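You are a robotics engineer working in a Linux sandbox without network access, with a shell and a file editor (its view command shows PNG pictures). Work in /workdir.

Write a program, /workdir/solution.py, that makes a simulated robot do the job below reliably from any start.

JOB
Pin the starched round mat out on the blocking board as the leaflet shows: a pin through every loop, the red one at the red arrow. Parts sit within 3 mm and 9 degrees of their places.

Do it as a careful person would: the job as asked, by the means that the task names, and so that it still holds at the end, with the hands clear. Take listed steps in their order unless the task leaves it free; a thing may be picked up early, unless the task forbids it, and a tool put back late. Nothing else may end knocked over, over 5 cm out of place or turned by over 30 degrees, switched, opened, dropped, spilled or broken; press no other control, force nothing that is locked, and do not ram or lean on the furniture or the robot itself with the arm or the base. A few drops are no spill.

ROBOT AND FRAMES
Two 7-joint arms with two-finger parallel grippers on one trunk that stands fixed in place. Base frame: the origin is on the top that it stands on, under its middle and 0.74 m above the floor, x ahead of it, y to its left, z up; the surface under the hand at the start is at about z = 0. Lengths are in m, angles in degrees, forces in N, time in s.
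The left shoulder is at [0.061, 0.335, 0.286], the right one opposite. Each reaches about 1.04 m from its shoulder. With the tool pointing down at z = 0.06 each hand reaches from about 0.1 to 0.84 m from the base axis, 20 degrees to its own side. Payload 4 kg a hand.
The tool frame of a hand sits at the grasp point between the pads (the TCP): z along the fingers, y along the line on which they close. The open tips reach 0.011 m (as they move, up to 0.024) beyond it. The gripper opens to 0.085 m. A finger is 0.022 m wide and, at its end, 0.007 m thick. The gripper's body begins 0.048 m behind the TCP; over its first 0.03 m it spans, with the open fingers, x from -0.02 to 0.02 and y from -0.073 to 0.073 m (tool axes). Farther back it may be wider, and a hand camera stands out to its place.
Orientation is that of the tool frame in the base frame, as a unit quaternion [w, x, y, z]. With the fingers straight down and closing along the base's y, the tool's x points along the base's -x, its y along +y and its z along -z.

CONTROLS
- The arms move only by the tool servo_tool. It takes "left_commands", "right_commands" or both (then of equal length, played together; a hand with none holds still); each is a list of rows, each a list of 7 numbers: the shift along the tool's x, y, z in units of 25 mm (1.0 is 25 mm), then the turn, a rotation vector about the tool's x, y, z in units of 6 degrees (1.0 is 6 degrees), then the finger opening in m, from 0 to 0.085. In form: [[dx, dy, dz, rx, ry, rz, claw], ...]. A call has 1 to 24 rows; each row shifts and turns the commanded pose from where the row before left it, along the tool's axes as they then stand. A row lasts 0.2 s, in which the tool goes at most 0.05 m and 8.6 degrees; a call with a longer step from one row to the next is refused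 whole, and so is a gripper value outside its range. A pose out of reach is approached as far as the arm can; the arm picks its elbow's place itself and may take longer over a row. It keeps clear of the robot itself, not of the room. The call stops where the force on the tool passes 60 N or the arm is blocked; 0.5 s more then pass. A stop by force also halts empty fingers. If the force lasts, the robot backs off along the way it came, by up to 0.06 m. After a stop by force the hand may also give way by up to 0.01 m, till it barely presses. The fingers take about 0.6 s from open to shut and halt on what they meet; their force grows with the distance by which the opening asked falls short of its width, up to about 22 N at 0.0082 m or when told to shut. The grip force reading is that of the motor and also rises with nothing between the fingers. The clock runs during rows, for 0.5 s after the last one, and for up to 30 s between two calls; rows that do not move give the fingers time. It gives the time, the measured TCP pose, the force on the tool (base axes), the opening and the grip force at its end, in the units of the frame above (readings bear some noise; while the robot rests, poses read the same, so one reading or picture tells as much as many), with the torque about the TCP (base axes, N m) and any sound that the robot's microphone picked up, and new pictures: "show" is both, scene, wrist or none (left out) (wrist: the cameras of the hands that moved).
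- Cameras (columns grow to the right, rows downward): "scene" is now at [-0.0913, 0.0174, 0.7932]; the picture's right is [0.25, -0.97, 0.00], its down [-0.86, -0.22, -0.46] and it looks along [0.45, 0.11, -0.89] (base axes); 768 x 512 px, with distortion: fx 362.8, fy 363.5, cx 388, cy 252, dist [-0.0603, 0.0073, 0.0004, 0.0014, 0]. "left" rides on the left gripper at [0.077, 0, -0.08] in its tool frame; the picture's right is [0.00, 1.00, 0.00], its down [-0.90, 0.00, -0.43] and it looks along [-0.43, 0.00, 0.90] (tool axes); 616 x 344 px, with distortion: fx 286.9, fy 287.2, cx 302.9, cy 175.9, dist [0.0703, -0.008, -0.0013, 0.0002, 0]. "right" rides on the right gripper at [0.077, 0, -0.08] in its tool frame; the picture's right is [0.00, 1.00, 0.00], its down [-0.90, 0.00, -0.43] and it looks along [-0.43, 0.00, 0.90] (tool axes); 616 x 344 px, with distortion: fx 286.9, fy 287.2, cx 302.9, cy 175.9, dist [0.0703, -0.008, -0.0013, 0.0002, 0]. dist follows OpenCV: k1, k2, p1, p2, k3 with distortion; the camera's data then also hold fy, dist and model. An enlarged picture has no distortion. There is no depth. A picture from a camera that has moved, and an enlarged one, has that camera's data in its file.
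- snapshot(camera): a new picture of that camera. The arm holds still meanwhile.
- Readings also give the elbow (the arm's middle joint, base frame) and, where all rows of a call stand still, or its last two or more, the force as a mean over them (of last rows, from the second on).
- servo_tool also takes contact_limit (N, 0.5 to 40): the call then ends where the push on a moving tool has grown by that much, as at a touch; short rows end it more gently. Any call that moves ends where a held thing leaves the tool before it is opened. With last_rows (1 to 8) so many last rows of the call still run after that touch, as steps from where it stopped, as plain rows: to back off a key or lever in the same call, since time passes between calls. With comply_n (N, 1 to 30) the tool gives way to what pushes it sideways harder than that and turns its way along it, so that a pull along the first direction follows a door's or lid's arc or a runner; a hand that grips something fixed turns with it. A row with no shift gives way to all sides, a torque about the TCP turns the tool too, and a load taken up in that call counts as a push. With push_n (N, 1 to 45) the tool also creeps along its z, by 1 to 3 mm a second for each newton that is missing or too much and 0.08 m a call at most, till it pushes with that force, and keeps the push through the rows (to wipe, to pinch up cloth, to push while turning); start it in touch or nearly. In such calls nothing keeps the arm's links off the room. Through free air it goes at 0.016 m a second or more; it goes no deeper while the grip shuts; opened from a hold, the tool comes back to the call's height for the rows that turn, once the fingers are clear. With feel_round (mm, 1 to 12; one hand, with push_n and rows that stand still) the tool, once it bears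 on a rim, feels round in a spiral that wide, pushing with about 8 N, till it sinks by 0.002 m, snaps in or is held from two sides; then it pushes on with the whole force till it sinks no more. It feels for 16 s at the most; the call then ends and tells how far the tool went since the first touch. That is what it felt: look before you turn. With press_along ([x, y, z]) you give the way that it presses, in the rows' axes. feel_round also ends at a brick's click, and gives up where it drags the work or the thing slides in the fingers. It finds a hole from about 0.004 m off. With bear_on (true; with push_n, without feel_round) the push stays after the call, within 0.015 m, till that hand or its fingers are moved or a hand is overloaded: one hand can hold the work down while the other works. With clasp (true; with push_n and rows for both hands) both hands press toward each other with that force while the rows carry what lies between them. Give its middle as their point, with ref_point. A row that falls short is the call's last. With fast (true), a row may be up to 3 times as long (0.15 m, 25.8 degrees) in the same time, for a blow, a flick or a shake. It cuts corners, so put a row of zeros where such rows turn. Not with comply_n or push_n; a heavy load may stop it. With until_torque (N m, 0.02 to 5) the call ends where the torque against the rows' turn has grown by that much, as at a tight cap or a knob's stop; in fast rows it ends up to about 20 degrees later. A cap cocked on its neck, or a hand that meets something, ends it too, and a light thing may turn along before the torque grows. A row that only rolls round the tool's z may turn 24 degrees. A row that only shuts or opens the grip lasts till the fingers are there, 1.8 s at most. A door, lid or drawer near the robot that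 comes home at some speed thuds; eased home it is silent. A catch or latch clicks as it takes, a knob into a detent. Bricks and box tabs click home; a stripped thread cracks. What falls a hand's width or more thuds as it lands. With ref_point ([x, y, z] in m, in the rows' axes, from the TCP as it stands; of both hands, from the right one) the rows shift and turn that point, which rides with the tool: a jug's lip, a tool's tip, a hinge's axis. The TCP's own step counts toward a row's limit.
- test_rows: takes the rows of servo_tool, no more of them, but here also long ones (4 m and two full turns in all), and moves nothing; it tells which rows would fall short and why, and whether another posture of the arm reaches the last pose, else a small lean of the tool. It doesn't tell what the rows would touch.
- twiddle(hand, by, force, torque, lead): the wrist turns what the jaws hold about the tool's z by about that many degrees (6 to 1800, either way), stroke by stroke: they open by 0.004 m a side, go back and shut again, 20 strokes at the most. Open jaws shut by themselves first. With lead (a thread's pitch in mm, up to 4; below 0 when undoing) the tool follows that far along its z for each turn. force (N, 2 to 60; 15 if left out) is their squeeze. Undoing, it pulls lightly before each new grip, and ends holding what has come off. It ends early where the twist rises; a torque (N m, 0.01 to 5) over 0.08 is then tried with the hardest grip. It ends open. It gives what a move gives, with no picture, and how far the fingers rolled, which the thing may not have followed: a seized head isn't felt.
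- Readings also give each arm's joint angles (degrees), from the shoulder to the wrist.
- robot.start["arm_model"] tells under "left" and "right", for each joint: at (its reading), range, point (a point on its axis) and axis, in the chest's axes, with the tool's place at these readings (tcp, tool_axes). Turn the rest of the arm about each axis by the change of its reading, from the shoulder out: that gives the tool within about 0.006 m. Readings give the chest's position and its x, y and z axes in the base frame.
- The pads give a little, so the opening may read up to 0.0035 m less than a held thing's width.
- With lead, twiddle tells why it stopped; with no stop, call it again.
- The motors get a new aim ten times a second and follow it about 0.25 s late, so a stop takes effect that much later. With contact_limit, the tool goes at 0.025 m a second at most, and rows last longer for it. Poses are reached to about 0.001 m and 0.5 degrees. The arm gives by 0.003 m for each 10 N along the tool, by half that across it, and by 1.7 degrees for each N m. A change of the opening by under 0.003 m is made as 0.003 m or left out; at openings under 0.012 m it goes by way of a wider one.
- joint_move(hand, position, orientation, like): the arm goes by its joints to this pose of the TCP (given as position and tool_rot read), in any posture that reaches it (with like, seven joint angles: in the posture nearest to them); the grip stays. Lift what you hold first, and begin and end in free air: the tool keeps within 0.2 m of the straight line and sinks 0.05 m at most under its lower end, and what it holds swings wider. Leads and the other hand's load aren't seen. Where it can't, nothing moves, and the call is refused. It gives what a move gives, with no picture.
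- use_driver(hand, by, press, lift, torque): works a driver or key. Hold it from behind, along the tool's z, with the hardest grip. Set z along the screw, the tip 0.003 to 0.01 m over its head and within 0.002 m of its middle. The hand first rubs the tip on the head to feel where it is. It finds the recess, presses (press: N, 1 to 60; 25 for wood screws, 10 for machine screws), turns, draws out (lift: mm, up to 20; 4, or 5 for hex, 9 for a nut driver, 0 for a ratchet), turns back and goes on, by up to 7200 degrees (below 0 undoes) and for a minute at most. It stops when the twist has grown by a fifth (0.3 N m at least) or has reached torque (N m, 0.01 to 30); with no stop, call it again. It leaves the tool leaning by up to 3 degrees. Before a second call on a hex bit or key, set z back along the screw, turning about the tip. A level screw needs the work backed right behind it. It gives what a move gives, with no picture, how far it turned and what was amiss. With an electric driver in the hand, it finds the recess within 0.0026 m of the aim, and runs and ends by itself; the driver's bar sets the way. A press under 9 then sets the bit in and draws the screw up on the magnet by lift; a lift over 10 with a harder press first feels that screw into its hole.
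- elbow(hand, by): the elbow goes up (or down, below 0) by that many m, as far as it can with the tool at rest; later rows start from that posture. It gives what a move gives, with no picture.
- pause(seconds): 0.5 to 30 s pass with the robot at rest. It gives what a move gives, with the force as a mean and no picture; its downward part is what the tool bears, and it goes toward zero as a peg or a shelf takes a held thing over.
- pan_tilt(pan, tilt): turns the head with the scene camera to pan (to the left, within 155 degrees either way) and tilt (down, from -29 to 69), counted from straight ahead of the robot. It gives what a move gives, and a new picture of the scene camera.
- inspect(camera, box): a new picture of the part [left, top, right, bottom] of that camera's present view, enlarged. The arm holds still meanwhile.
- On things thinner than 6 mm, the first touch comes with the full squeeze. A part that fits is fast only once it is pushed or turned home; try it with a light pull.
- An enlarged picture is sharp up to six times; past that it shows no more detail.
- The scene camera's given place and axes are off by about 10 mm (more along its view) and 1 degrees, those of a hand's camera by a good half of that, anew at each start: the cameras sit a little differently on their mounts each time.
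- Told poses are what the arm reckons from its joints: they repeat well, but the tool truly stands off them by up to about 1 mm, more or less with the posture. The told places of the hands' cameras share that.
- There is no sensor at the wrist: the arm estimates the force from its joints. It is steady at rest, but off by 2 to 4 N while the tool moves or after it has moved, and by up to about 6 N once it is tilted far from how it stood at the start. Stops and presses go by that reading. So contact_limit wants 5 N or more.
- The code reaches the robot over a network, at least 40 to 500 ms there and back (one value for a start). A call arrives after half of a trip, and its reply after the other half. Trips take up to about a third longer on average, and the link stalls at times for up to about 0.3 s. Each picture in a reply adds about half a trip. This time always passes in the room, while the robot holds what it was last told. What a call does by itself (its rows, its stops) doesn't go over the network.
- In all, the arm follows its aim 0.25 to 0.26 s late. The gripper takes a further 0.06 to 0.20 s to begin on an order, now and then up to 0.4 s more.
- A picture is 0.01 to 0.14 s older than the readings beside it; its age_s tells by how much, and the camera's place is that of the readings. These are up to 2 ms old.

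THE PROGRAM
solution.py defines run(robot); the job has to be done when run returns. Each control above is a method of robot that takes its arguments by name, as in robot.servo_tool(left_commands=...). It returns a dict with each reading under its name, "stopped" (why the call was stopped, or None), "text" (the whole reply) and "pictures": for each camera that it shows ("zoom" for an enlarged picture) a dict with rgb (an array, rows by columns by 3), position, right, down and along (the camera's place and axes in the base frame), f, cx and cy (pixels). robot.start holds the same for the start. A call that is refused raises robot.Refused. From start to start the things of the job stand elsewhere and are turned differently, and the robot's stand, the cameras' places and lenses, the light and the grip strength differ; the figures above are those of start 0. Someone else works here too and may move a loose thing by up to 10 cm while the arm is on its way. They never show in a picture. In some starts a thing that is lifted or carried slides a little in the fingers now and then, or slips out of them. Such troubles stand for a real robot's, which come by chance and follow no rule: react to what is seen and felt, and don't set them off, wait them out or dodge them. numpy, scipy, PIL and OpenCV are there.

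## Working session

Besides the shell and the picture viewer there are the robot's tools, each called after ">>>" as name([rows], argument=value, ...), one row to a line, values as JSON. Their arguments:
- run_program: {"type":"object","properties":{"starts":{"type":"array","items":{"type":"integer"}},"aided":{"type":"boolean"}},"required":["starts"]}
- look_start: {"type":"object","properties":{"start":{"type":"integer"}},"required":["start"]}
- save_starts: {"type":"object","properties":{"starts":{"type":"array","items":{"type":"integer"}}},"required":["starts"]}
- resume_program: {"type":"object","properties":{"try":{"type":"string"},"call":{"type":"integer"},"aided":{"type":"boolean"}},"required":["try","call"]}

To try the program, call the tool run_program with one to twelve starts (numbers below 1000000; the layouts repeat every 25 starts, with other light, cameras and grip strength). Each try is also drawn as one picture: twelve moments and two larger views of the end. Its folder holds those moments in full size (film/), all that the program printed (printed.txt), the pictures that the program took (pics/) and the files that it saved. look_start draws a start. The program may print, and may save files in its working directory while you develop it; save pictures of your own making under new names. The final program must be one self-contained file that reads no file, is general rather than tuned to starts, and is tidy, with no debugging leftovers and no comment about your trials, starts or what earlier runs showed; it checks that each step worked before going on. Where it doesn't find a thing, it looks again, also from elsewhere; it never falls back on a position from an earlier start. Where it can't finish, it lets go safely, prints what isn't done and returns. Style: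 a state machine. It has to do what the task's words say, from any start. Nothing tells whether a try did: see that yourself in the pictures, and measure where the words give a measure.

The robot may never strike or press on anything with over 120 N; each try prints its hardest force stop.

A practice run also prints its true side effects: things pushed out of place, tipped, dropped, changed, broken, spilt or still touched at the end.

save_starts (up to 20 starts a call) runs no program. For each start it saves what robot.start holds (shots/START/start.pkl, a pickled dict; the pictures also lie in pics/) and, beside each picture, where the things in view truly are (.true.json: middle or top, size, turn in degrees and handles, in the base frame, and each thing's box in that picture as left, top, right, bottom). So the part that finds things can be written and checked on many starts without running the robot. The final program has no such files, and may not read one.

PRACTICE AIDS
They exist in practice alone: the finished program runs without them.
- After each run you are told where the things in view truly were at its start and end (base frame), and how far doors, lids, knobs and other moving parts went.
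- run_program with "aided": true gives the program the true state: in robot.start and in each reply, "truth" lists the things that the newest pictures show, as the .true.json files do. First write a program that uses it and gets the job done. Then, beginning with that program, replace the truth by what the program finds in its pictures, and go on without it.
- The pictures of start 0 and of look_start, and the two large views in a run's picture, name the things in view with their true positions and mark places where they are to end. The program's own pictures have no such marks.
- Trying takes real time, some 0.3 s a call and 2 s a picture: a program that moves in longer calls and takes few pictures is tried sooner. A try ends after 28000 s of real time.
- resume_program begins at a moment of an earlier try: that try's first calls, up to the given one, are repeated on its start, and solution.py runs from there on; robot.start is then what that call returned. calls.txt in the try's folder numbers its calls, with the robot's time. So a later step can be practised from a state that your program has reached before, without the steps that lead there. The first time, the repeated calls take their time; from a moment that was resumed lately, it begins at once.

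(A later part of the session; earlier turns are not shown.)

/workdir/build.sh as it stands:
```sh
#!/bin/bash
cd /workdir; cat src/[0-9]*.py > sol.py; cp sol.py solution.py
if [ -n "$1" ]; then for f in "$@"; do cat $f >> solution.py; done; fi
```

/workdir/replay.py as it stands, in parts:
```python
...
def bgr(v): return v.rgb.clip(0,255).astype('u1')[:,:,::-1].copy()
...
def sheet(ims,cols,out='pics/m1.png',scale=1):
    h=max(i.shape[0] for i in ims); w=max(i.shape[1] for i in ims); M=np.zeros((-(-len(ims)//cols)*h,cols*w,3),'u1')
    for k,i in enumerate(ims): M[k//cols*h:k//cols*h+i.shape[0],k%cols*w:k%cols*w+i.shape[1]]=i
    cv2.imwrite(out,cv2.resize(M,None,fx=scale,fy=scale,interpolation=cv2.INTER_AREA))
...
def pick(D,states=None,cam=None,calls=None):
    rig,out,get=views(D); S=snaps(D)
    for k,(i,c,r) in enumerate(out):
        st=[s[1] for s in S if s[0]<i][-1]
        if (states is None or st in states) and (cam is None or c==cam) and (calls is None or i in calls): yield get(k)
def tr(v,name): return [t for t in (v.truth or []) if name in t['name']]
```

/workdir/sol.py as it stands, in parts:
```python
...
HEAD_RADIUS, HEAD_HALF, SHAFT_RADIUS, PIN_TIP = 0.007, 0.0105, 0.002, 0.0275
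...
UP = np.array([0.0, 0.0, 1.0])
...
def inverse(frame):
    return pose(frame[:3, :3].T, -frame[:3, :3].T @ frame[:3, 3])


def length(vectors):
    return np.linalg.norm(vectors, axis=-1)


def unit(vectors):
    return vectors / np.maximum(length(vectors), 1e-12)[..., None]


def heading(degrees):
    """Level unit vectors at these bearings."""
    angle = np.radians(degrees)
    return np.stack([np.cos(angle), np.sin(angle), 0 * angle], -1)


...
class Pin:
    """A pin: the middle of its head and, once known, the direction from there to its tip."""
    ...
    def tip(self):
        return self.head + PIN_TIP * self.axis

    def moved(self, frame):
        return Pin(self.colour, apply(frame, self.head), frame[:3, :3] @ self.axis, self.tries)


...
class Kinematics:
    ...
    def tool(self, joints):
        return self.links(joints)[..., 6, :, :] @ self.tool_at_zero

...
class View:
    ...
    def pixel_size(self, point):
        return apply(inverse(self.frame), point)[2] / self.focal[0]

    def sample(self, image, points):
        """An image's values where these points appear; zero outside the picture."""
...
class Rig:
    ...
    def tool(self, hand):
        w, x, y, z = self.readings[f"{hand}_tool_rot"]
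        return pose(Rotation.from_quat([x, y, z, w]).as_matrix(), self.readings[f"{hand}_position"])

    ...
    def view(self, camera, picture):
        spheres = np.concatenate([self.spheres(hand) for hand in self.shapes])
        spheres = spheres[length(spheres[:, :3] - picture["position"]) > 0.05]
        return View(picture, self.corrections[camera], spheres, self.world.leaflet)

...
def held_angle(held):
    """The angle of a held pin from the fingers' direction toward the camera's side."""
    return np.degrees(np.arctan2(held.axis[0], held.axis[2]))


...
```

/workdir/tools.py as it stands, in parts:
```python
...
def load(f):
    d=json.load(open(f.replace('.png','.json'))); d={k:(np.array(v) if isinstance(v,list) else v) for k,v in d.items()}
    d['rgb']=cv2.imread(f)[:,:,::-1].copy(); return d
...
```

```bash
cd /workdir && cat src/75_plans.py; cat dev_rec.py dev_trace.py replay.py ed.py
```

```text
# ---------------------------------------------------------------- choosing grips and places

SIDE_OPENING, LOOP_OPENING = 0.026, 0.032
SETTING_LEANS = (50, 55, 45)
DETOUR = 6
APPROACH, LIFT = 0.04, 0.04


@dataclass
class Grip:
    """A way to take a pin: the tool's pose, the opening before and the gap once it is held."""
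    tool: np.ndarray
    opening: float
    width: float
    cost: float


def backed(tool, distance):
    """A tool pose drawn back along its fingers."""
    return shifted(tool, -distance * tool[:3, 2])


def held_angle(held):
    """The angle of a held pin from the fingers' direction toward the camera's side."""
    return np.degrees(np.arctan2(held.axis[0], held.axis[2]))


def ready_to_set(held):
    """Whether a held pin can be stood upright and reaches far enough past the fingers."""
    return abs(held.axis[1]) < 0.1 and 8 < held_angle(held) < 50 and free_shaft(held) > 0.012


def free_shaft(held):
    """How far the tip of a held pin reaches past the fingers."""
    return ((held.tip - finger_points(2 * HEAD_RADIUS)) @ held.axis).min()


@functools.cache
def pad_chord(lean):
    """The middle and the half length of the line along which the pads meet a lying pin's axis."""
    pads = grid(np.zeros(3), FINGER_HALF, 0.0002)[..., [0, 2, 1]] + (FINGER_TIP - FINGER_HALF) * UP
    heights = pads @ hand_rotation(0, lean)[2]
    chord = pads[abs(heights - heights.min() - (HEAD_RADIUS - 0.0012)) < 0.00011]
    return chord.mean(0), length(chord - chord.mean(0)).max()


def setting_grip(pin, lean):
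    """The grip on a lying pin after which the hand can stand it upright."""
    tool = pose_through(hand_rotation(bearing(pin.axis), lean), pad_chord(lean)[0],
                        pin.head - 0.0025 * pin.axis)
    return Grip(tool, SIDE_OPENING, 2 * HEAD_RADIUS, 0.1 * SETTING_LEANS.index(lean))


def grips_across(pin, lean, flip):
    """Tool poses that take a lying pin's head by its sides, as (pose, width, cost)."""
    point, half = pad_chord(lean)
    for offset, roll in itertools.product(np.arange(-3, 4) * 0.0047, (0, 12, -12)):
        if HEAD_HALF + half - abs(offset) > 0.006 and not (roll and lean > 20):
            rotation = (Rotation.from_rotvec(roll * pin.axis, degrees=True).as_matrix()
                        @ hand_rotation(bearing(pin.axis) + flip, lean))
            middle = pin.head + offset * pin.axis + 0.00031 * abs(roll) * UP
            yield (pose_through(rotation, point, middle), 2 * HEAD_RADIUS,
                   (offset / 0.011) ** 2 + abs(roll) / 6)


def grips_along(pin, lean, flip):
    """Tool poses that take a lying pin by its ends, or its head by the rims beside the shaft."""
    point, half = pad_chord(lean)
    azimuth, middle = bearing(pin.axis) + 90 + flip, (pin.head - HEAD_HALF * pin.axis + pin.tip) / 2
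    for offset, skew in itertools.product((0, 0.0035, -0.0035, 0.007, -0.007), (0, 12, -12)):
        aim = middle + offset * heading(azimuth + skew)
        if abs((pin.tip - aim) @ heading(azimuth + skew)) < half - 0.003:
            yield (pose_through(hand_rotation(azimuth + skew, lean), point, aim),
                   PIN_TIP + HEAD_HALF, 1.2 + 60 * abs(offset) + abs(skew) / 12)
    for side in (-1, 1) if lean == 0 else ():
        aim = pin.head + side * (FINGER_HALF + 0.0035) * heading(azimuth)
        yield pose_through(hand_rotation(azimuth, lean), point, aim), 2 * HEAD_HALF, 3.2


def pin_grips(pin):
    """Every way to take a pin, whether or not there is room for it."""
    leans, yaw, width = (0, 15, -15, 30, -30, 42, 55), bearing(pin.axis), 2 * HEAD_RADIUS
    grips = []
    if pin.axis[2] < -0.95:
        holds = [(pose_through(hand_rotation(azimuth, lean), 0.02 * UP, pin.head), width,
                  0.02 * abs(lean + 32))
                 for azimuth in range(0, 360, 15) for lean in (-32, -22, -14)]
    elif abs(pin.axis[2]) > 0.3:
        holds = [(pose_through(hand_rotation(azimuth, lean), pad_chord(lean)[0], pin.head), width,
                  -0.05 * lean * (pin.axis[2] > 0.7))
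                 for azimuth in (range(0, 360, 30) if pin.axis[2] > 0.95 else (yaw, yaw + 180))
                 for lean in leans]
    else:
        grips = [setting_grip(pin, lean) for lean in SETTING_LEANS]
        holds = [(tool, width, cost + 0.012 * abs(lean))
                 for kind, lean, flip in itertools.product((grips_across, grips_along), leans,
                                                           (0, 180))
                 for tool, width, cost in kind(pin, lean, flip)]
    return grips + [Grip(tool, width + spare, width, cost + 0.7 * (spare < 0.01))
                    for tool, width, cost in holds for spare in (0.012, 0.006)]


def grip_path(tool):
    """The poses of a grip: before it, at it, and lifted."""
    return [backed(tool, APPROACH), backed(tool, APPROACH / 2), backed(tool, APPROACH / 5), tool,
            shifted(tool, LIFT / 3 * UP), shifted(tool, LIFT * UP)]


def crowding(room):
    """What it costs to work with so little free room."""
    room = np.maximum(room, 0)
    return 2.5 * np.exp(-room / 0.004) + 9 * np.exp(-room / 0.001)


def path_cost(arm, path, opening, ignore=(), origin=None):
    """The cost of a short run of tool poses and the posture for it; None if it is blocked."""
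    rooms = arm.world.clearance(np.array(path), opening, ignore)
    postures = arm.postures(path, origin) if rooms.min() > 0 and rooms[0] > 0.003 else []
    return (postures[0][0] + crowding(rooms.min()), postures[0][1]) if postures else None


def ranked(options):
    return [option for _, option in sorted(options, key=lambda entry: entry[0])]


def usable_grips(arm, pin, hole):
    """The grips on a pin for which there is room, the best first; retries vary the order."""
    settable, candidates, options = {}, [], []
    for grip in pin_grips(pin):
        room, held = arm.world.clearance(grip.tool, grip.opening, [pin]), pin.moved(inverse(grip.tool))
        if room <= 0:
            continue
        angle = round(held_angle(held)) if ready_to_set(held) else None
        if angle is not None and angle not in settable:
            settable[angle] = bool(setting_azimuths(arm, held, hole, 30))
        cost = grip.cost + DETOUR * (not settable.get(angle)) + (pin.tries - 1) * arm.random.uniform()
        candidates.append((cost + crowding(room), (cost, room, grip)))
    for cost, room, grip in ranked(candidates):
        if len(options) >= 5 and cost + crowding(room) > min(total for total, _ in options):
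            break
        found = path_cost(arm, grip_path(grip.tool), grip.opening, [pin])
        if found:
            options.append((cost + found[0], grip))
    return ranked(options)


def laying_pose(held, pin):
    """The tool pose that lays a held pin on the table where the given pin lies."""
    level = np.clip(np.copysign(90, held_angle(held)) - held_angle(held), -35, 57)
    lean = level if abs(held.axis[1]) < 0.5 else 0
    azimuth = bearing(pin.axis) - bearing(hand_rotation(0, lean) @ held.axis)
    tool = pose_through(hand_rotation(azimuth, lean), held.head, pin.head)
    laid = held.moved(tool)
    lowest = min(apply(tool, finger_points(0.014))[:, 2].min(), laid.tip[2],
                 laid.head[2] - HEAD_RADIUS - HEAD_HALF * abs(laid.axis[2]))
    return shifted(tool, (0.0005 - lowest) * UP)


def laying_places(arm, held, hole):
    """Tool poses that lay a held pin where it can be taken for setting, the best first."""
    world, spots = arm.world, arm.world.bare_table + HEAD_RADIUS * UP
    room = np.minimum(world.things_distance(spots), world.room_distance(spots) - 0.02)
    costs = (8 * length(spots - arm.tool[:3, 3]) + 5 * length(spots - hole)
             - 30 * np.minimum(room, 0.055))
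    options = []
    for index in np.argsort(costs + 100 * (room < 0.028))[:np.sum(room >= 0.028)]:
        if options and costs[index] + 1.2 > min(cost for cost, _ in options) and len(options) > 5:
            break
        pins = [Pin(held.colour, spots[index], axis) for axis in heading(np.arange(0, 360, 20.0))]
        takings = np.array([grip_path(setting_grip(pin, min(SETTING_LEANS)).tool) for pin in pins])
        free = ((world.clearance(takings[:, [0, 3]], SIDE_OPENING + 0.01).min(1) > 0.004)
                & (world.things_distance(np.array([pin.tip for pin in pins])) > 0.01))
        for pin, taking in itertools.compress(zip(pins, takings), free):
            tool = laying_pose(held, pin)
            first = path_cost(arm, [shifted(tool, LIFT * UP), tool], arm.gap + 0.018)
            second = first and path_cost(arm, taking, SIDE_OPENING, origin=first[1])
            if second:
                options.append((costs[index] + first[0] + second[0], tool))
    return ranked(options)


def setting_pose(held, azimuth, target):
    """The tool pose that holds a pin upright with its tip at the target."""
    return pose_through(hand_rotation(azimuth, -held_angle(held)), held.tip, target)


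def setting_depth(held):
    """How deep the tip can go before the fingers or the head would touch the mat."""
    return min(free_shaft(held), PIN_TIP - HEAD_HALF) - MAT_THICK - 0.0012


def setting_path(held, azimuth, hole):
    """The poses of setting a pin: in sight of the hole, over it, in it, and drawn back."""
    sight, over, deep = [setting_pose(held, azimuth, hole + height * UP - back * heading(azimuth))
                         for height, back in ((0.038, 0.04), (0.03, 0), (-setting_depth(held), 0))]
    return [sight, over, deep, backed(deep, APPROACH)]


def setting_azimuths(arm, held, hole, step=10):
    """The sides from which the hand can set a held pin in a hole, the best first."""
    options = []
    for azimuth in range(0, 360, step):
        found = path_cost(arm, setting_path(held, azimuth, hole), SIDE_OPENING + 0.006,
                          ("mat", "board"))
        if found:
            options.append((found[0], azimuth))
    return ranked(options)


def mat_rim(mat):
    """Spheres round the mat's rim."""
    points = apply(mat, OUTER_RING * heading(np.arange(0, 360, 12.0)))
    return np.c_[points, np.full(len(points), 0.009)]


def mat_carries(arm):
    """Ways to carry the mat by a loop, the best first, as (tool in the mat's frame, turn)."""
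    world, options = arm.world, []
    mat = world.mat
    for index, flip in itertools.product(range(LOOPS), (0, 180)):
        outward = heading(index * 360 / LOOPS)
        loop = apply(mat, OUTER_RING * outward)
        floor = max(world.support(point, mat=False) for point in loop + ring(0.025))
        below = np.clip(loop[2] - floor - 0.0004, 0.001, 0.0045)
        grip = pose_through(hand_rotation(bearing(outward) + flip, 0), FINGER_TIP * UP,
                            (MAT_RADIUS + 0.002 + FINGER_HALF) * outward - below * UP)
        for yaw in range(0, 360, 360 // LOOPS):
            goal = mat_goal(world.board, yaw)
            if pose_gap(mat, goal)[1] > 60:
                continue
            height = carry_height(world)
            ends = [level_pose(end[:3, 3], bearing(end[:3, 0]), height) for end in (mat, goal)]
            way = [blend(*ends, share) for share in np.linspace(0, 1, 5)]
            rim = np.array([mat_rim(frame)[:, :3] for frame in way])
            room = np.minimum(world.room_distance(rim),
                              length((rim - arm.shape.shoulder)[..., :2]) - 0.055).min(1)
            path = [backed(mat @ grip, APPROACH)] + [frame @ grip for frame in [mat, *way, goal]]
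            found = (room.min() > min(0.02, room[0], room[-1]) - 0.002
                     and path_cost(arm, path, LOOP_OPENING, ("mat", "board")))
            if found:
                options.append((found[0] + pose_gap(mat, goal)[1] / 100 - 300 * below, (grip, yaw)))
    return ranked(options)


def mat_goal(board, yaw):
    return board @ pose(turn("z", yaw), MAT_THICK / 2 * UP)


def carry_height(world):
    """The mat is only nudged if it already lies flat on the board, else lifted over everything."""
    loops = apply(inverse(world.board) @ world.mat, ring(OUTER_RING))
    flat = abs(loops[:, 2] - MAT_THICK / 2).max() < 0.001
    return world.mat[2, 3] if flat and length(loops.mean(0)) < 0.03 else STAND_TOP + 0.025




import pickle as _pk, time as _tm, traceback as _tb
class _Rec:
    def __init__(s, robot):
        s.r=robot; s.Refused=robot.Refused; s.start=robot.start; s.log=[('start',{},s.strip(robot.start))]; s.truth=robot.start.get('truth'); s.npic=0
    def strip(s,r):
        r=dict(r); r['pictures']={c:{k:v for k,v in p.items() if k!='rgb'} for c,p in (r.get('pictures') or {}).items()}; return r
    def __getattr__(s,n):
        def f(**kw):
            try: r=getattr(s.r,n)(**kw)
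            except s.Refused as e:
                s.log.append((n,kw,str(e))); raise
            s.log.append((n,kw,s.strip(r)))
            if r.get('truth'): s.truth=r['truth']
            return r
        return f
_run0=run
def run(robot):
    global REC
    REC=rec=_Rec(robot); t0=_tm.time()
    try: _run0(rec)
    except Exception: print(_tb.format_exc())
    _pk.dump(rec.log,open('log.pkl','wb'))
    print('real',round(_tm.time()-t0),'cpu',round(_tm.process_time()))


def _wrap_states():
    import functools
    for n in ['survey_room','calibrate_cameras','locate_mat','grip_mat','lay_mat','check_mat','search_pins','inspect_pin','grip_pin','lay_pin','set_pin','insert','check_pin','press_pin','check_all','recover']:
        if not hasattr(Job,n): continue
        def mk(f):
            @functools.wraps(f)
            def g(self,*a):
                TR.write(f"[{len(REC.log)-1}] t={self.rig.readings['t']} {f.__name__}\n"); TR.flush()
                SNAP.append((len(REC.log)-1,f.__name__,_pk.dumps(dict(corr=self.rig.corrections,world={k:([vars(p) for p in v] if k=='loose' else v) for k,v in vars(self.world).items()},held=self.held and vars(self.held),pin=self.pin and vars(self.pin),args=a))))
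                try: return f(self,*a)
                except Setback as e:
                    TR.write(f"   SETBACK {e}\n"); raise
                finally: _pk.dump(SNAP,open('snap.pkl','wb'))
            return g
        setattr(Job,n,mk(getattr(Job,n)))
    def spy(n,fmt):
        f=globals()[n]
        def g(*a,**k):
            r=f(*a,**k); TR.write(f"   {n} {fmt(a,r)}\n"); TR.flush(); return r
        globals()[n]=g
    spy('mat_error',lambda a,r:round(r*1000,2))
    spy('calibrate',lambda a,r:r and (len(a[0]),(r[0][:3,3]*1000).round(1),r[1][:2,3].round(4),bearing(r[1][:3,0]).round(2),round(r[2]*1000,2)))
    spy('find_hole',lambda a,r:None if r is None else ((r-a[1])*1000).round(1))
    spy('fit_held_pin',lambda a,r:r and (((r.tip-a[2].tip)*1000).round(1),round(held_angle(r)-held_angle(a[2]),1)))
TR=open('trace.txt','w'); SNAP=[]
_wrap_states()
import pickle,glob,cv2,numpy as np,os
import sol
def loadlog(D):
    log=pickle.load(open(D+'/log.pkl','rb'))
    files=sorted(glob.glob(D+'/pics/*.png'),key=lambda f:int(os.path.basename(f).split('_')[0]))
    for n,kw,r in log:
        if isinstance(r,str): continue
        for c,p in r['pictures'].items():
            f=next((f for f in files if f.endswith(c+'.png')),None)
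            if f: files.remove(f); p['file']=f
    return log
def fill(r):
    r=dict(r); r['pictures']={c:dict(p,rgb=cv2.imread(p['file'])[:,:,::-1].copy()) for c,p in r['pictures'].items()}; return r
class Fake:
    class Refused(Exception): pass
    def __init__(s,D): s.log=loadlog(D); s.start=fill(s.log[0][2]); s.i=0
def snaps(D):
    return [(i,n,pickle.loads(b)) for i,n,b in pickle.load(open(D+'/snap.pkl','rb'))]
def mkworld(d):
    w=sol.World(); vars(w).update(d['world']); w.loose=[sol.Pin(**p) for p in w.loose]; return w
def views(D,corr=None):
    S=snaps(D) if os.path.exists(D+'/snap.pkl') else []
    f=Fake(D); rig=sol.Rig(f,sol.World()); out=[]
    if corr: rig.corrections.update(corr)
    acc={}
    for i,(n,kw,r) in enumerate(f.log):
        if isinstance(r,str): continue
        acc.update(r)
        if i and r['pictures']: out.append((i,kw.get('camera','scene'),dict(acc)))
    def get(k):
        i,cam,r=out[k]; r=fill(r); rig.readings.update(r)
        st=[s for s in S if s[0]<i][-1:]
        if st: rig.world=mkworld(st[0][2]); rig.corrections.update(corr or st[0][2]['corr'])
        v=rig.view(cam,list(r['pictures'].values())[0]); v.world=rig.world
        if st: v.state=st[0][1]; v.snap=st[0][2]
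        v.truth=r.get('truth'); v.tool=rig.tool('left'); v.gap=rig.gap('left'); v.cam=cam; v.call=i
        return v
    return rig,out,get
def bgr(v): return v.rgb.clip(0,255).astype('u1')[:,:,::-1].copy()
def dots(im,uv,c=(0,255,0),r=1):
    for u in np.reshape(uv,(-1,2)):
        if abs(u).max()<5000: cv2.circle(im,(int(round(u[0]*16)),int(round(u[1]*16))),int(r*16),c,-1,cv2.LINE_AA,4)
def sheet(ims,cols,out='pics/m1.png',scale=1):
    h=max(i.shape[0] for i in ims); w=max(i.shape[1] for i in ims); M=np.zeros((-(-len(ims)//cols)*h,cols*w,3),'u1')
    for k,i in enumerate(ims): M[k//cols*h:k//cols*h+i.shape[0],k%cols*w:k%cols*w+i.shape[1]]=i
    cv2.imwrite(out,cv2.resize(M,None,fx=scale,fy=scale,interpolation=cv2.INTER_AREA))
def tboard(T):
    t=[t for t in T if 'board' in t['name']][0]; return sol.level_pose(t['centre'],t['yaw']+90,0.02)
def pick(D,states=None,cam=None,calls=None):
    rig,out,get=views(D); S=snaps(D)
    for k,(i,c,r) in enumerate(out):
        st=[s[1] for s in S if s[0]<i][-1]
        if (states is None or st in states) and (cam is None or c==cam) and (calls is None or i in calls): yield get(k)
def tr(v,name): return [t for t in (v.truth or []) if name in t['name']]
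def sub(f,a,b):
    f='/workdir/src/'+f if not f.startswith('/') else f
    s=open(f).read(); assert s.count(a)==1,(f,a,s.count(a)); open(f,'w').write(s.replace(a,b))
def between(f,a,b,new):
    """replace from marker a (inclusive) to marker b (exclusive)"""
    f='/workdir/src/'+f if not f.startswith('/') else f
    s=open(f).read(); assert s.count(a)==1,(f,a,s.count(a)); i=s.index(a); j=s.index(b,i+len(a)) if b else len(s)
    open(f,'w').write(s[:i]+new+s[j:])
```

```bash
cd /workdir && export OMP_NUM_THREADS=1 OPENBLAS_NUM_THREADS=1 && cat > collect.py <<'EOF'
from replay import *
import sys
H=[];C=[]
for D in sys.argv[1:]:
    prev=None
    for v in pick(D,['set_pin','insert','check_pin'],'left'):
        if v.state=='check_pin':
            C.append((D,v.call))
        elif v.snap['held'] is not None:
            held=sol.Pin(**v.snap['held']); p=held.moved(v.tool)
            if abs(p.tip[2]-0.032)<0.002: H.append((D,v.call))
print(len(H),len(C)); pickle.dump((H,C),open('hc.pkl','wb'))
EOF
python3 collect.py runs/011_start* && python3 - <<'EOF'
from replay import *
H,C=pickle.load(open('hc.pkl','rb'))
ims=[]
for D,c in H[::7][:9]:
    v=next(pick(D,calls=[c])); im=bgr(v); im=(255*(im/255.)**0.6).astype('u1'); ims.append(im)
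sheet(ims,3)
EOF
```

```text
74 60
```

View /workdir/pics/m1.png

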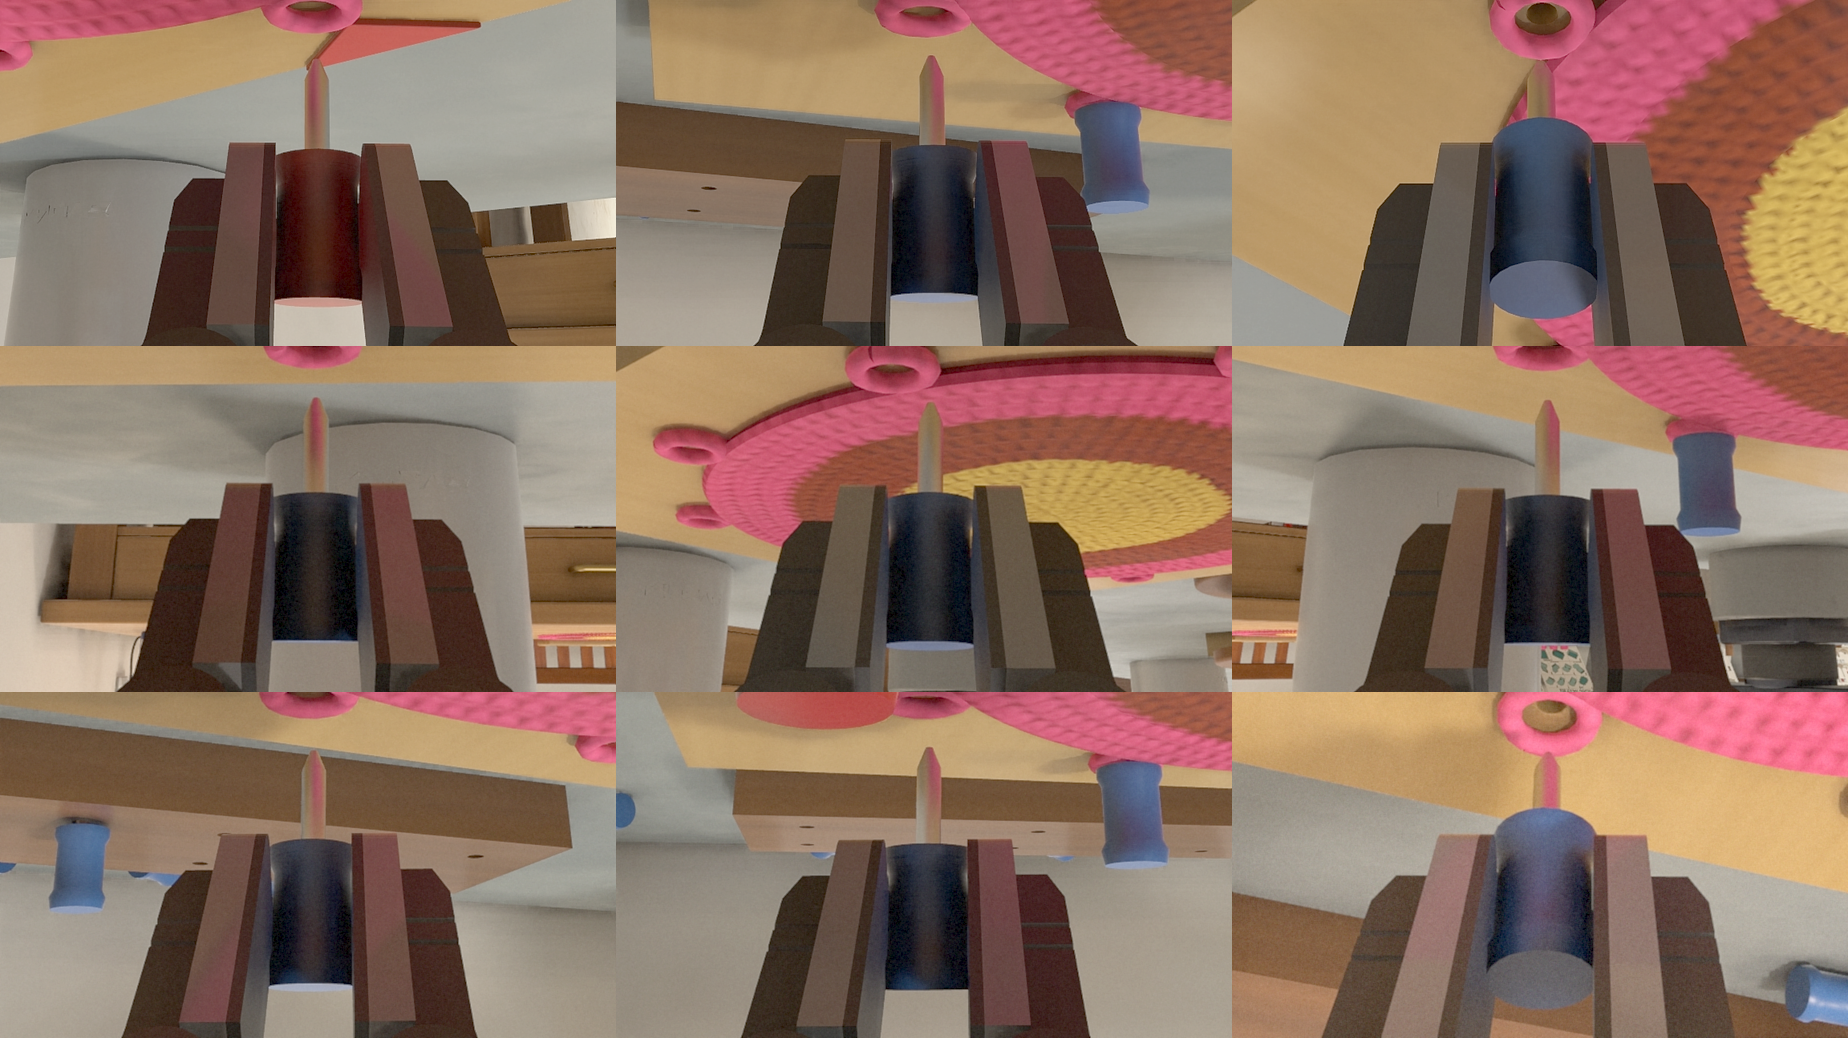

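```bash
cd /workdir && export OMP_NUM_THREADS=1 OPENBLAS_NUM_THREADS=1 && cat > src/55_held.py <<'EOF'
def edge_scores(view, heads, axes, parts):
    """How clearly a picture shows the edges that pins with these heads and axes would have."""
    way = view.eye - heads
    aside = unit(np.cross(axes, way))
    frames = np.stack([axes, np.cross(aside, axes), aside], -2)
    arc = heading(np.linspace(-50, 50, 8))[:, [2, 0, 1]]
    along, scores = np.array([1.0, 0, 0]), []

    def contrast(points, crossing):
        ahead, behind = [view.sample(view.logs, heads[:, None] + (points + step * crossing) @ frames)
                         for step in np.array([1.5, -1.5]) * view.pixel_size(heads[0])]
        return np.log1p(length((ahead - behind).mean(1)) / 0.15)

    def flanks(start, end):
        line = np.linspace(start, end, 6) / 1000
        return [contrast(np.c_[line[:, 0], 0 * line[:, 0], side * line[:, 1]], UP)
                for side in (-1, 1)]

    if "rims" in parts:
        top_shows = (way * axes).sum(-1) < -HEAD_HALF
        for half in (arc[:3], arc[-3:]):
            scores.append(contrast(HEAD_HALF * along + HEAD_RADIUS * half, along + half))
        near, far = [contrast(-HEAD_HALF * along + side * 0.0063 * arc, along + arc)
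                     for side in (1, -1)]
        scores += [near, np.where(top_shows, far, near)]
    if "head" in parts:
        scores += flanks((-5, 6), (6, 6))
    if "shaft" in parts:
        scores += flanks((19, 2), (23, 2))
    if "tip" in parts:
        scores += flanks((24.5, 1.65), (27, 0.65))
    return np.mean(scores, 0)
EOF
./build.sh && cat > t_held.py <<'EOF'
from replay import *
from sol import *
H,C=pickle.load(open('hc.pkl','rb'))
V=[]
for D in sorted({d for d,_ in H}):
    V+=list(pick(D,calls=[c for d,c in H if d==D]))
for v in V: v.world=None
W=[]
for D in sorted({d for d,_ in C}):
    W+=list(pick(D,calls=[c for d,c in C if d==D]))
pickle.dump((V,W),open('/tmp/vw.pkl','wb'))
EOF
python3 t_held.py; python3 - <<'EOF'
from replay import *
from sol import *
V,W=pickle.load(open('/tmp/vw.pkl','rb'))
v=V[0]; print(v.truth[:3])
# mean rectified picture of the tip region
ims=[]
for v in V[::4]:
    held=Pin(**v.snap['held']); p=held.moved(v.tool); aside=unit(np.cross(p.axis,v.eye-p.head))
    a,s=np.meshgrid(np.arange(0.030,0.008,-0.00005),np.arange(-0.004,0.004,0.00005),indexing='ij')
    im=v.sample(v.rgb,p.head+a[...,None]*p.axis+s[...,None]*aside)[:,:,::-1].clip(0,255).astype('u1').copy()
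    for mm in range(10,30,1): cv2.line(im,(0,int((30-mm)*20)),(6+8*(mm%5==0),int((30-mm)*20)),(0,255,0))
    ims.append(im)
sheet(ims,10)
EOF
```

```text
[{'name': 'blocking board', 'centre': [0.321, 0.173, 0.01], 'size': [0.26, 0.26, 0.02], 'yaw': 96.0, 'tilt': 0, 'foot_top_z': [0.0, 0.02]}, {'name': 'starched round mat', 'centre': [0.321, 0.174, 0.022], 'size': [0.215, 0.226, 0.004], 'yaw': -84.0, 'tilt': 0, 'foot_top_z': [0.02, 0.024]}, {'name': 'red blocking pin', 'centre': [0.216, 0.164, 0.05], 'size': [0.014, 0.014, 0.038], 'yaw': -104.0, 'tilt': 0, 'foot_top_z': [0.031, 0.069]}]
```

View /workdir/pics/m1.png

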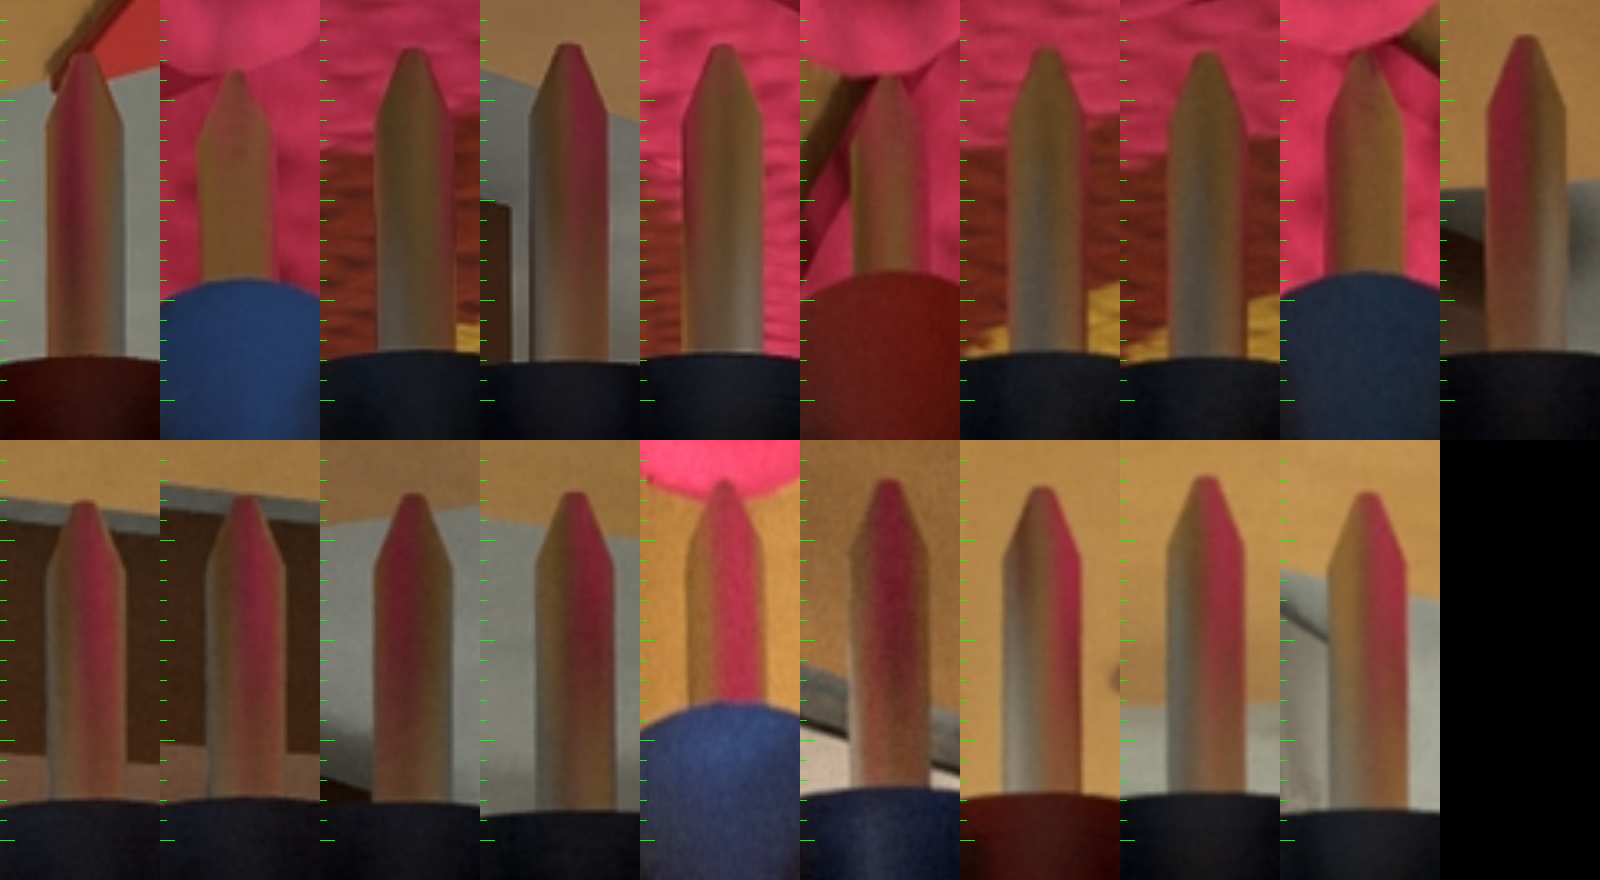

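```bash
cd /workdir && export OMP_NUM_THREADS=1 OPENBLAS_NUM_THREADS=1 && cat >> src/55_held.py <<'EOF'


def match_edges(view, pin, parts, aside=(0,), rise=(0,), depth=(0,), swing=(0,)):
    """Tries a pin shifted (mm) and swung toward the camera (degrees); gives the best and its score."""
    sight = unit(pin.head - view.eye)
    side = unit(np.cross(pin.axis, sight))
    trials = np.stack(np.meshgrid(aside, rise, depth, np.radians(swing)), -1).reshape(-1, 4)
    heads = pin.head + trials[:, :3] @ [side, np.cross(side, sight), sight] / 1000
    axes = np.cos(trials[:, 3:]) * pin.axis + np.sin(trials[:, 3:]) * np.cross(side, pin.axis)
    scores = edge_scores(view, heads, axes, parts)
    return Pin(pin.colour, heads[scores.argmax()], axes[scores.argmax()]), scores.max()


def steps(half, step):
    return np.arange(-half, half + step / 2, step)


def fit_held_pin(view, tool, held):
    """The pose of the held pin in the tool frame, which may have slid; None if it is not there."""
    pin, _ = match_edges(view, held.moved(tool), ["shaft"], steps(1.5, 0.05))
    fits = []
    for rise, depth, swing in ((1.2, 1.5, 2), (9, 7.5, 30)):
        rough, _ = match_edges(view, pin, ["rims", "tip"], [0], steps(rise, 0.3), steps(depth, 1.5),
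                               steps(swing, 2))
        fits.append(match_edges(view, rough, ["rims", "tip"], [0], steps(0.3, 0.075), steps(1, 0.25),
                                steps(1.5, 0.5)))
    return fits
EOF
./build.sh && python3 - <<'EOF'
from replay import *
from sol import *
import time
V,W=pickle.load(open('/tmp/vw.pkl','rb'))
t=time.time()
for i,v in enumerate(V):
    held=Pin(**v.snap['held']); p=held.moved(v.tool)
    T=min(tr(v,'blocking pin'),key=lambda t:length(np.array(t['centre'])-p.head))
    az=unit(v.tool[:3,0]*[1,1,0])
    c=p.head+0.0085*p.axis; d=(np.array(T['centre'])-c)*1000
    s=f"{i} ang {held_angle(held):.0f} true {d@az:.1f} {d[2]:.1f} t{T['tilt']} |"
    for f,sc in fit_held_pin(v,v.tool,held):
        d=(f.tip-p.tip)*1000; s+=f" {d@az:5.1f} {d[2]:5.1f} {held_angle(f.moved(inverse(v.tool)))-held_angle(held):5.1f} s{sc:.2f} |"
    print(s)
print(time.time()-t)
EOF
```

```text
0 ang 40 true 0.1 -0.7 t0 |  -0.8   0.1  -0.0 s2.31 |   0.7  -0.7   7.5 s2.53 |
1 ang 45 true 0.7 -1.3 t0 |   0.0  -0.6   3.0 s2.51 |   0.0  -0.6   3.0 s2.51 |
2 ang 40 true 0.5 -0.8 t0 |   0.5   0.0   0.0 s2.53 |   0.5   0.0   0.0 s2.53 |
3 ang 16 true 1.2 -0.2 t4 |   0.8   1.5  -2.5 s1.89 |   4.0   3.6  28.0 s2.03 |
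4 ang 17 true 0.6 0.5 t2 |   0.4   1.4  -1.5 s1.70 |   5.8   5.9  27.5 s2.01 |
5 ang 17 true 0.8 -0.4 t1 |   1.6   1.4  -1.0 s2.03 |   5.2   4.6  28.0 s2.20 |
6 ang 40 true 0.4 -0.8 t0 |   0.3  -0.3   0.0 s2.37 |  -1.4  -1.5   5.0 s2.59 |
7 ang 40 true -0.2 -1.7 t0 |   0.1  -0.3  -0.5 s1.92 |  10.1   6.4   6.5 s2.06 |
8 ang 40 true -0.3 -0.6 t0 |  -0.2  -0.1   0.0 s2.13 |  -1.4  -1.1   5.0 s2.41 |
9 ang 45 true -0.2 -0.5 t0 |  -0.8   0.1   1.5 s2.63 |  -0.8   0.1   1.5 s2.63 |
10 ang 40 true -0.8 -1.3 t0 |  -0.7  -0.7   3.5 s2.80 |  -1.0  -0.8   4.0 s2.81 |
11 ang 24 true -0.1 1.3 t4 |  -2.1   0.1  -2.5 s1.88 |   7.7   7.2  20.0 s2.15 |
12 ang 45 true -0.7 -0.5 t1 |  -0.2  -0.4   1.5 s2.77 |  -0.2  -0.4   1.5 s2.77 |
13 ang 18 true 1.0 1.1 t1 |   1.7   1.6  -0.5 s2.09 |   7.8   6.6  25.0 s2.24 |
14 ang 17 true 0.7 0.6 t2 |   1.8   1.1  -1.0 s1.81 |   8.0   6.3  25.0 s2.01 |
15 ang 40 true 0.1 -1.3 t0 |  -0.1  -0.7  -0.5 s2.50 |  -0.9  -1.4   4.0 s2.75 |
16 ang 40 true 0.6 -0.7 t0 |   0.0  -0.5   3.5 s2.49 |   0.2  -0.5   4.0 s2.51 |
17 ang 40 true 0.2 0.1 t0 |  -0.4   0.1   3.5 s2.72 |  -0.1   0.1   4.0 s2.74 |
18 ang 40 true 0.5 0.3 t0 |  -0.0  -0.3   3.5 s2.59 |  -0.0  -0.3   4.0 s2.60 |
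19 ang 40 true 0.8 -0.9 t0 |  -0.3  -0.5   3.5 s2.50 |  -0.3  -0.5   3.5 s2.50 |
20 ang 16 true -0.2 0.0 t3 |  -0.3   0.9  -2.0 s1.74 |   3.8   4.1  28.5 s2.10 |
21 ang 45 true -0.4 0.1 t0 |  -0.5  -0.2   1.5 s2.50 |  -0.5  -0.2   1.5 s2.50 |
22 ang 40 true 0.1 -0.2 t0 |   0.3  -0.0   0.0 s2.15 |  -0.5  -1.0   5.5 s2.38 |
23 ang 40 true 0.2 -0.3 t0 |  -0.2  -0.1  -0.5 s2.15 |  -1.2  -1.3   5.0 s2.38 |
24 ang 40 true -0.0 -0.2 t0 |  -0.3   0.1  -0.5 s2.13 |  -1.0  -1.0   5.0 s2.35 |
25 ang 40 true -0.3 -0.6 t0 |  -0.0   0.1  -0.5 s2.14 |  -0.5  -0.9   5.5 s2.38 |
26 ang 40 true -0.5 -0.0 t0 |   0.2   0.3   0.0 s2.17 |  -0.5  -0.8   5.5 s2.41 |
27 ang 40 true -0.3 -0.4 t0 |  -0.2  -0.1  -0.5 s2.15 |  -0.9  -1.2   5.0 s2.36 |
28 ang 40 true -0.1 0.2 t1 |   0.2   0.3   0.0 s2.16 |  -0.5  -0.6   5.5 s2.38 |
29 ang 45 true 0.3 0.1 t0 |   0.2  -0.0   1.5 s2.62 |   0.2  -0.0   1.5 s2.62 |
30 ang 17 true 0.5 -0.2 t1 |   0.8   0.2   0.0 s1.97 |   6.1   5.0  29.0 s2.16 |
31 ang 13 true -0.3 0.1 t2 |  -0.1   1.1  -1.0 s1.82 |   0.6   1.9  -1.5 s1.81 |
32 ang 17 true 0.5 0.4 t0 |   0.9   1.6  -1.5 s1.87 |   6.3   5.6  28.5 s2.19 |
33 ang 40 true -0.1 0.3 t0 |  -0.5   0.3  -1.0 s2.33 |  -0.7  -0.8   5.5 s2.34 |
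34 ang 45 true 0.4 -0.2 t0 |  -0.3  -0.5   2.5 s2.74 |  -0.3  -0.5   2.5 s2.74 |
35 ang 45 true -0.1 0.4 t0 |  -0.3  -0.0   2.0 s2.65 |  -0.3  -0.0   2.0 s2.65 |
36 ang 45 true 0.3 -1.1 t0 |  -0.2  -0.9   2.0 s2.66 |  -0.2  -0.9   2.0 s2.66 |
37 ang 16 true 0.3 -0.8 t4 |  -1.7  -0.1  -2.5 s1.76 |   3.9   4.1  28.5 s2.09 |
38 ang 45 true 0.3 -1.3 t0 |  -0.3  -0.7   2.0 s2.83 |  -0.3  -0.7   2.0 s2.83 |
39 ang 40 true -1.9 -1.5 t1 |  -2.0  -0.3  -0.5 s2.05 |  -3.0  -1.1   4.5 s2.42 |
40 ang 40 true -2.7 -2.0 t1 |  -2.7  -0.4  -1.0 s1.96 |  -3.4  -1.3   4.0 s2.27 |
41 ang 40 true -2.6 -1.5 t1 |  -3.5  -0.1  -2.0 s1.91 |  -3.3  -1.0   4.0 s2.16 |
42 ang 40 true -2.2 -1.0 t1 |  -2.0  -0.3  -0.5 s2.05 |  -2.7  -1.1   4.5 s2.41 |
43 ang 40 true -2.0 -1.7 t1 |  -2.0  -0.3  -0.5 s1.96 |  -2.8  -1.1   5.0 s2.34 |
44 ang 40 true -2.1 -1.4 t1 |  -2.0  -0.4  -0.5 s1.99 |  -2.7  -1.3   5.0 s2.37 |
45 ang 18 true 1.2 0.6 t2 |   0.9   1.7  -2.0 s1.77 |   8.1   7.1  27.0 s2.10 |
46 ang 40 true -1.9 -1.5 t1 |  -1.1  -0.9  -0.5 s1.88 |  -2.1  -1.8   4.0 s2.26 |
47 ang 40 true -2.0 -1.7 t1 |  -3.6  -0.7  -2.5 s1.85 |  -2.2  -1.5   5.0 s2.19 |
48 ang 40 true 0.6 -0.3 t0 |  -0.8  -0.5   3.5 s2.52 |  -1.3  -0.6   3.5 s2.54 |
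49 ang 45 true -0.6 -1.2 t0 |  -0.8  -0.5   1.5 s2.64 |  -0.8  -0.5   1.5 s2.64 |
50 ang 45 true -0.1 -2.3 t0 |  -0.4  -1.5   0.5 s2.60 |  -0.2  -1.6   1.5 s2.61 |
51 ang 45 true 0.5 -0.7 t0 |  -0.8   0.5   1.5 s2.65 |  -0.8   0.5   1.5 s2.65 |
52 ang 45 true -0.3 -0.5 t0 |  -0.8  -0.2   1.5 s2.69 |  -0.8  -0.2   1.5 s2.69 |
53 ang 40 true -0.0 -1.8 t0 |   0.3  -0.6  -0.0 s2.49 |  -0.9  -1.5   4.5 s2.74 |
54 ang 48 true 0.2 -0.5 t1 |   0.5  -0.6   2.5 s2.51 |   0.5  -0.6   2.5 s2.51 |
55 ang 45 true -0.7 0.3 t0 |  -0.6   0.7   1.0 s2.68 |  -0.6   0.7   1.0 s2.68 |
56 ang 17 true 0.4 0.5 t1 |   1.6   1.2  -0.5 s1.69 |   7.3   6.2  26.0 s2.04 |
57 ang 45 true -0.2 -0.1 t0 |  -0.3  -0.0   2.0 s2.83 |  -0.3  -0.0   2.0 s2.83 |
58 ang 17 true 1.8 0.8 t1 |   1.6   1.0  -1.5 s2.01 |   8.3   6.9  26.5 s2.17 |
59 ang 17 true 1.0 0.7 t2 |   0.6   0.8  -2.5 s1.76 |   6.9   5.8  26.5 s2.05 |
60 ang 40 true 0.1 -0.6 t1 |  -0.7  -1.0   3.5 s2.40 |  -0.5  -1.0   4.5 s2.45 |
61 ang 40 true 0.4 0.8 t0 |  -0.9  -0.2   3.5 s2.52 |  -0.6  -0.1   4.0 s2.53 |
62 ang 45 true 0.1 0.9 t1 |  -0.4   0.7   1.0 s2.58 |  -0.4   0.7   1.0 s2.58 |
63 ang 45 true 0.4 -0.1 t1 |  -0.3  -0.4   2.0 s2.40 |  -0.3  -0.4   2.0 s2.40 |
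64 ang 40 true 0.0 -1.0 t0 |  -0.7  -0.7   3.5 s2.59 |  -0.7  -0.8   4.5 s2.64 |
65 ang 45 true -0.3 -0.6 t0 |  -0.7  -0.6   1.0 s2.32 |  -0.7  -0.6   1.0 s2.32 |
66 ang 16 true 0.1 0.4 t3 |   0.2   1.6  -3.0 s1.87 |   3.0   2.7  28.4 s2.04 |
67 ang 40 true 0.7 -0.3 t0 |   0.0  -0.2  -1.0 s2.42 |  -0.9  -1.2   4.5 s2.54 |
68 ang 45 true -0.0 -1.4 t0 |  -0.5  -0.9   2.0 s2.70 |  -0.7  -1.0   2.5 s2.69 |
69 ang 40 true -0.2 0.1 t0 |  -0.8  -0.6   3.5 s2.30 |  -1.0  -0.7   4.5 s2.35 |
70 ang 40 true 0.6 -0.7 t0 |  -0.5  -0.0  -1.5 s2.03 |  -1.2  -1.2   5.0 s2.38 |
71 ang 40 true -0.0 -0.1 t0 |  -0.2  -0.1   0.0 s2.16 |  -1.2  -1.1   4.5 s2.46 |
72 ang 45 true -0.2 -0.5 t0 |  -0.3  -0.1   2.5 s2.60 |  -0.3  -0.1   2.5 s2.60 |
73 ang 40 true 0.6 -0.7 t0 |  -0.8  -0.6   3.5 s2.18 |  -1.0  -0.7   4.5 s2.25 |
11.32357907295227
```

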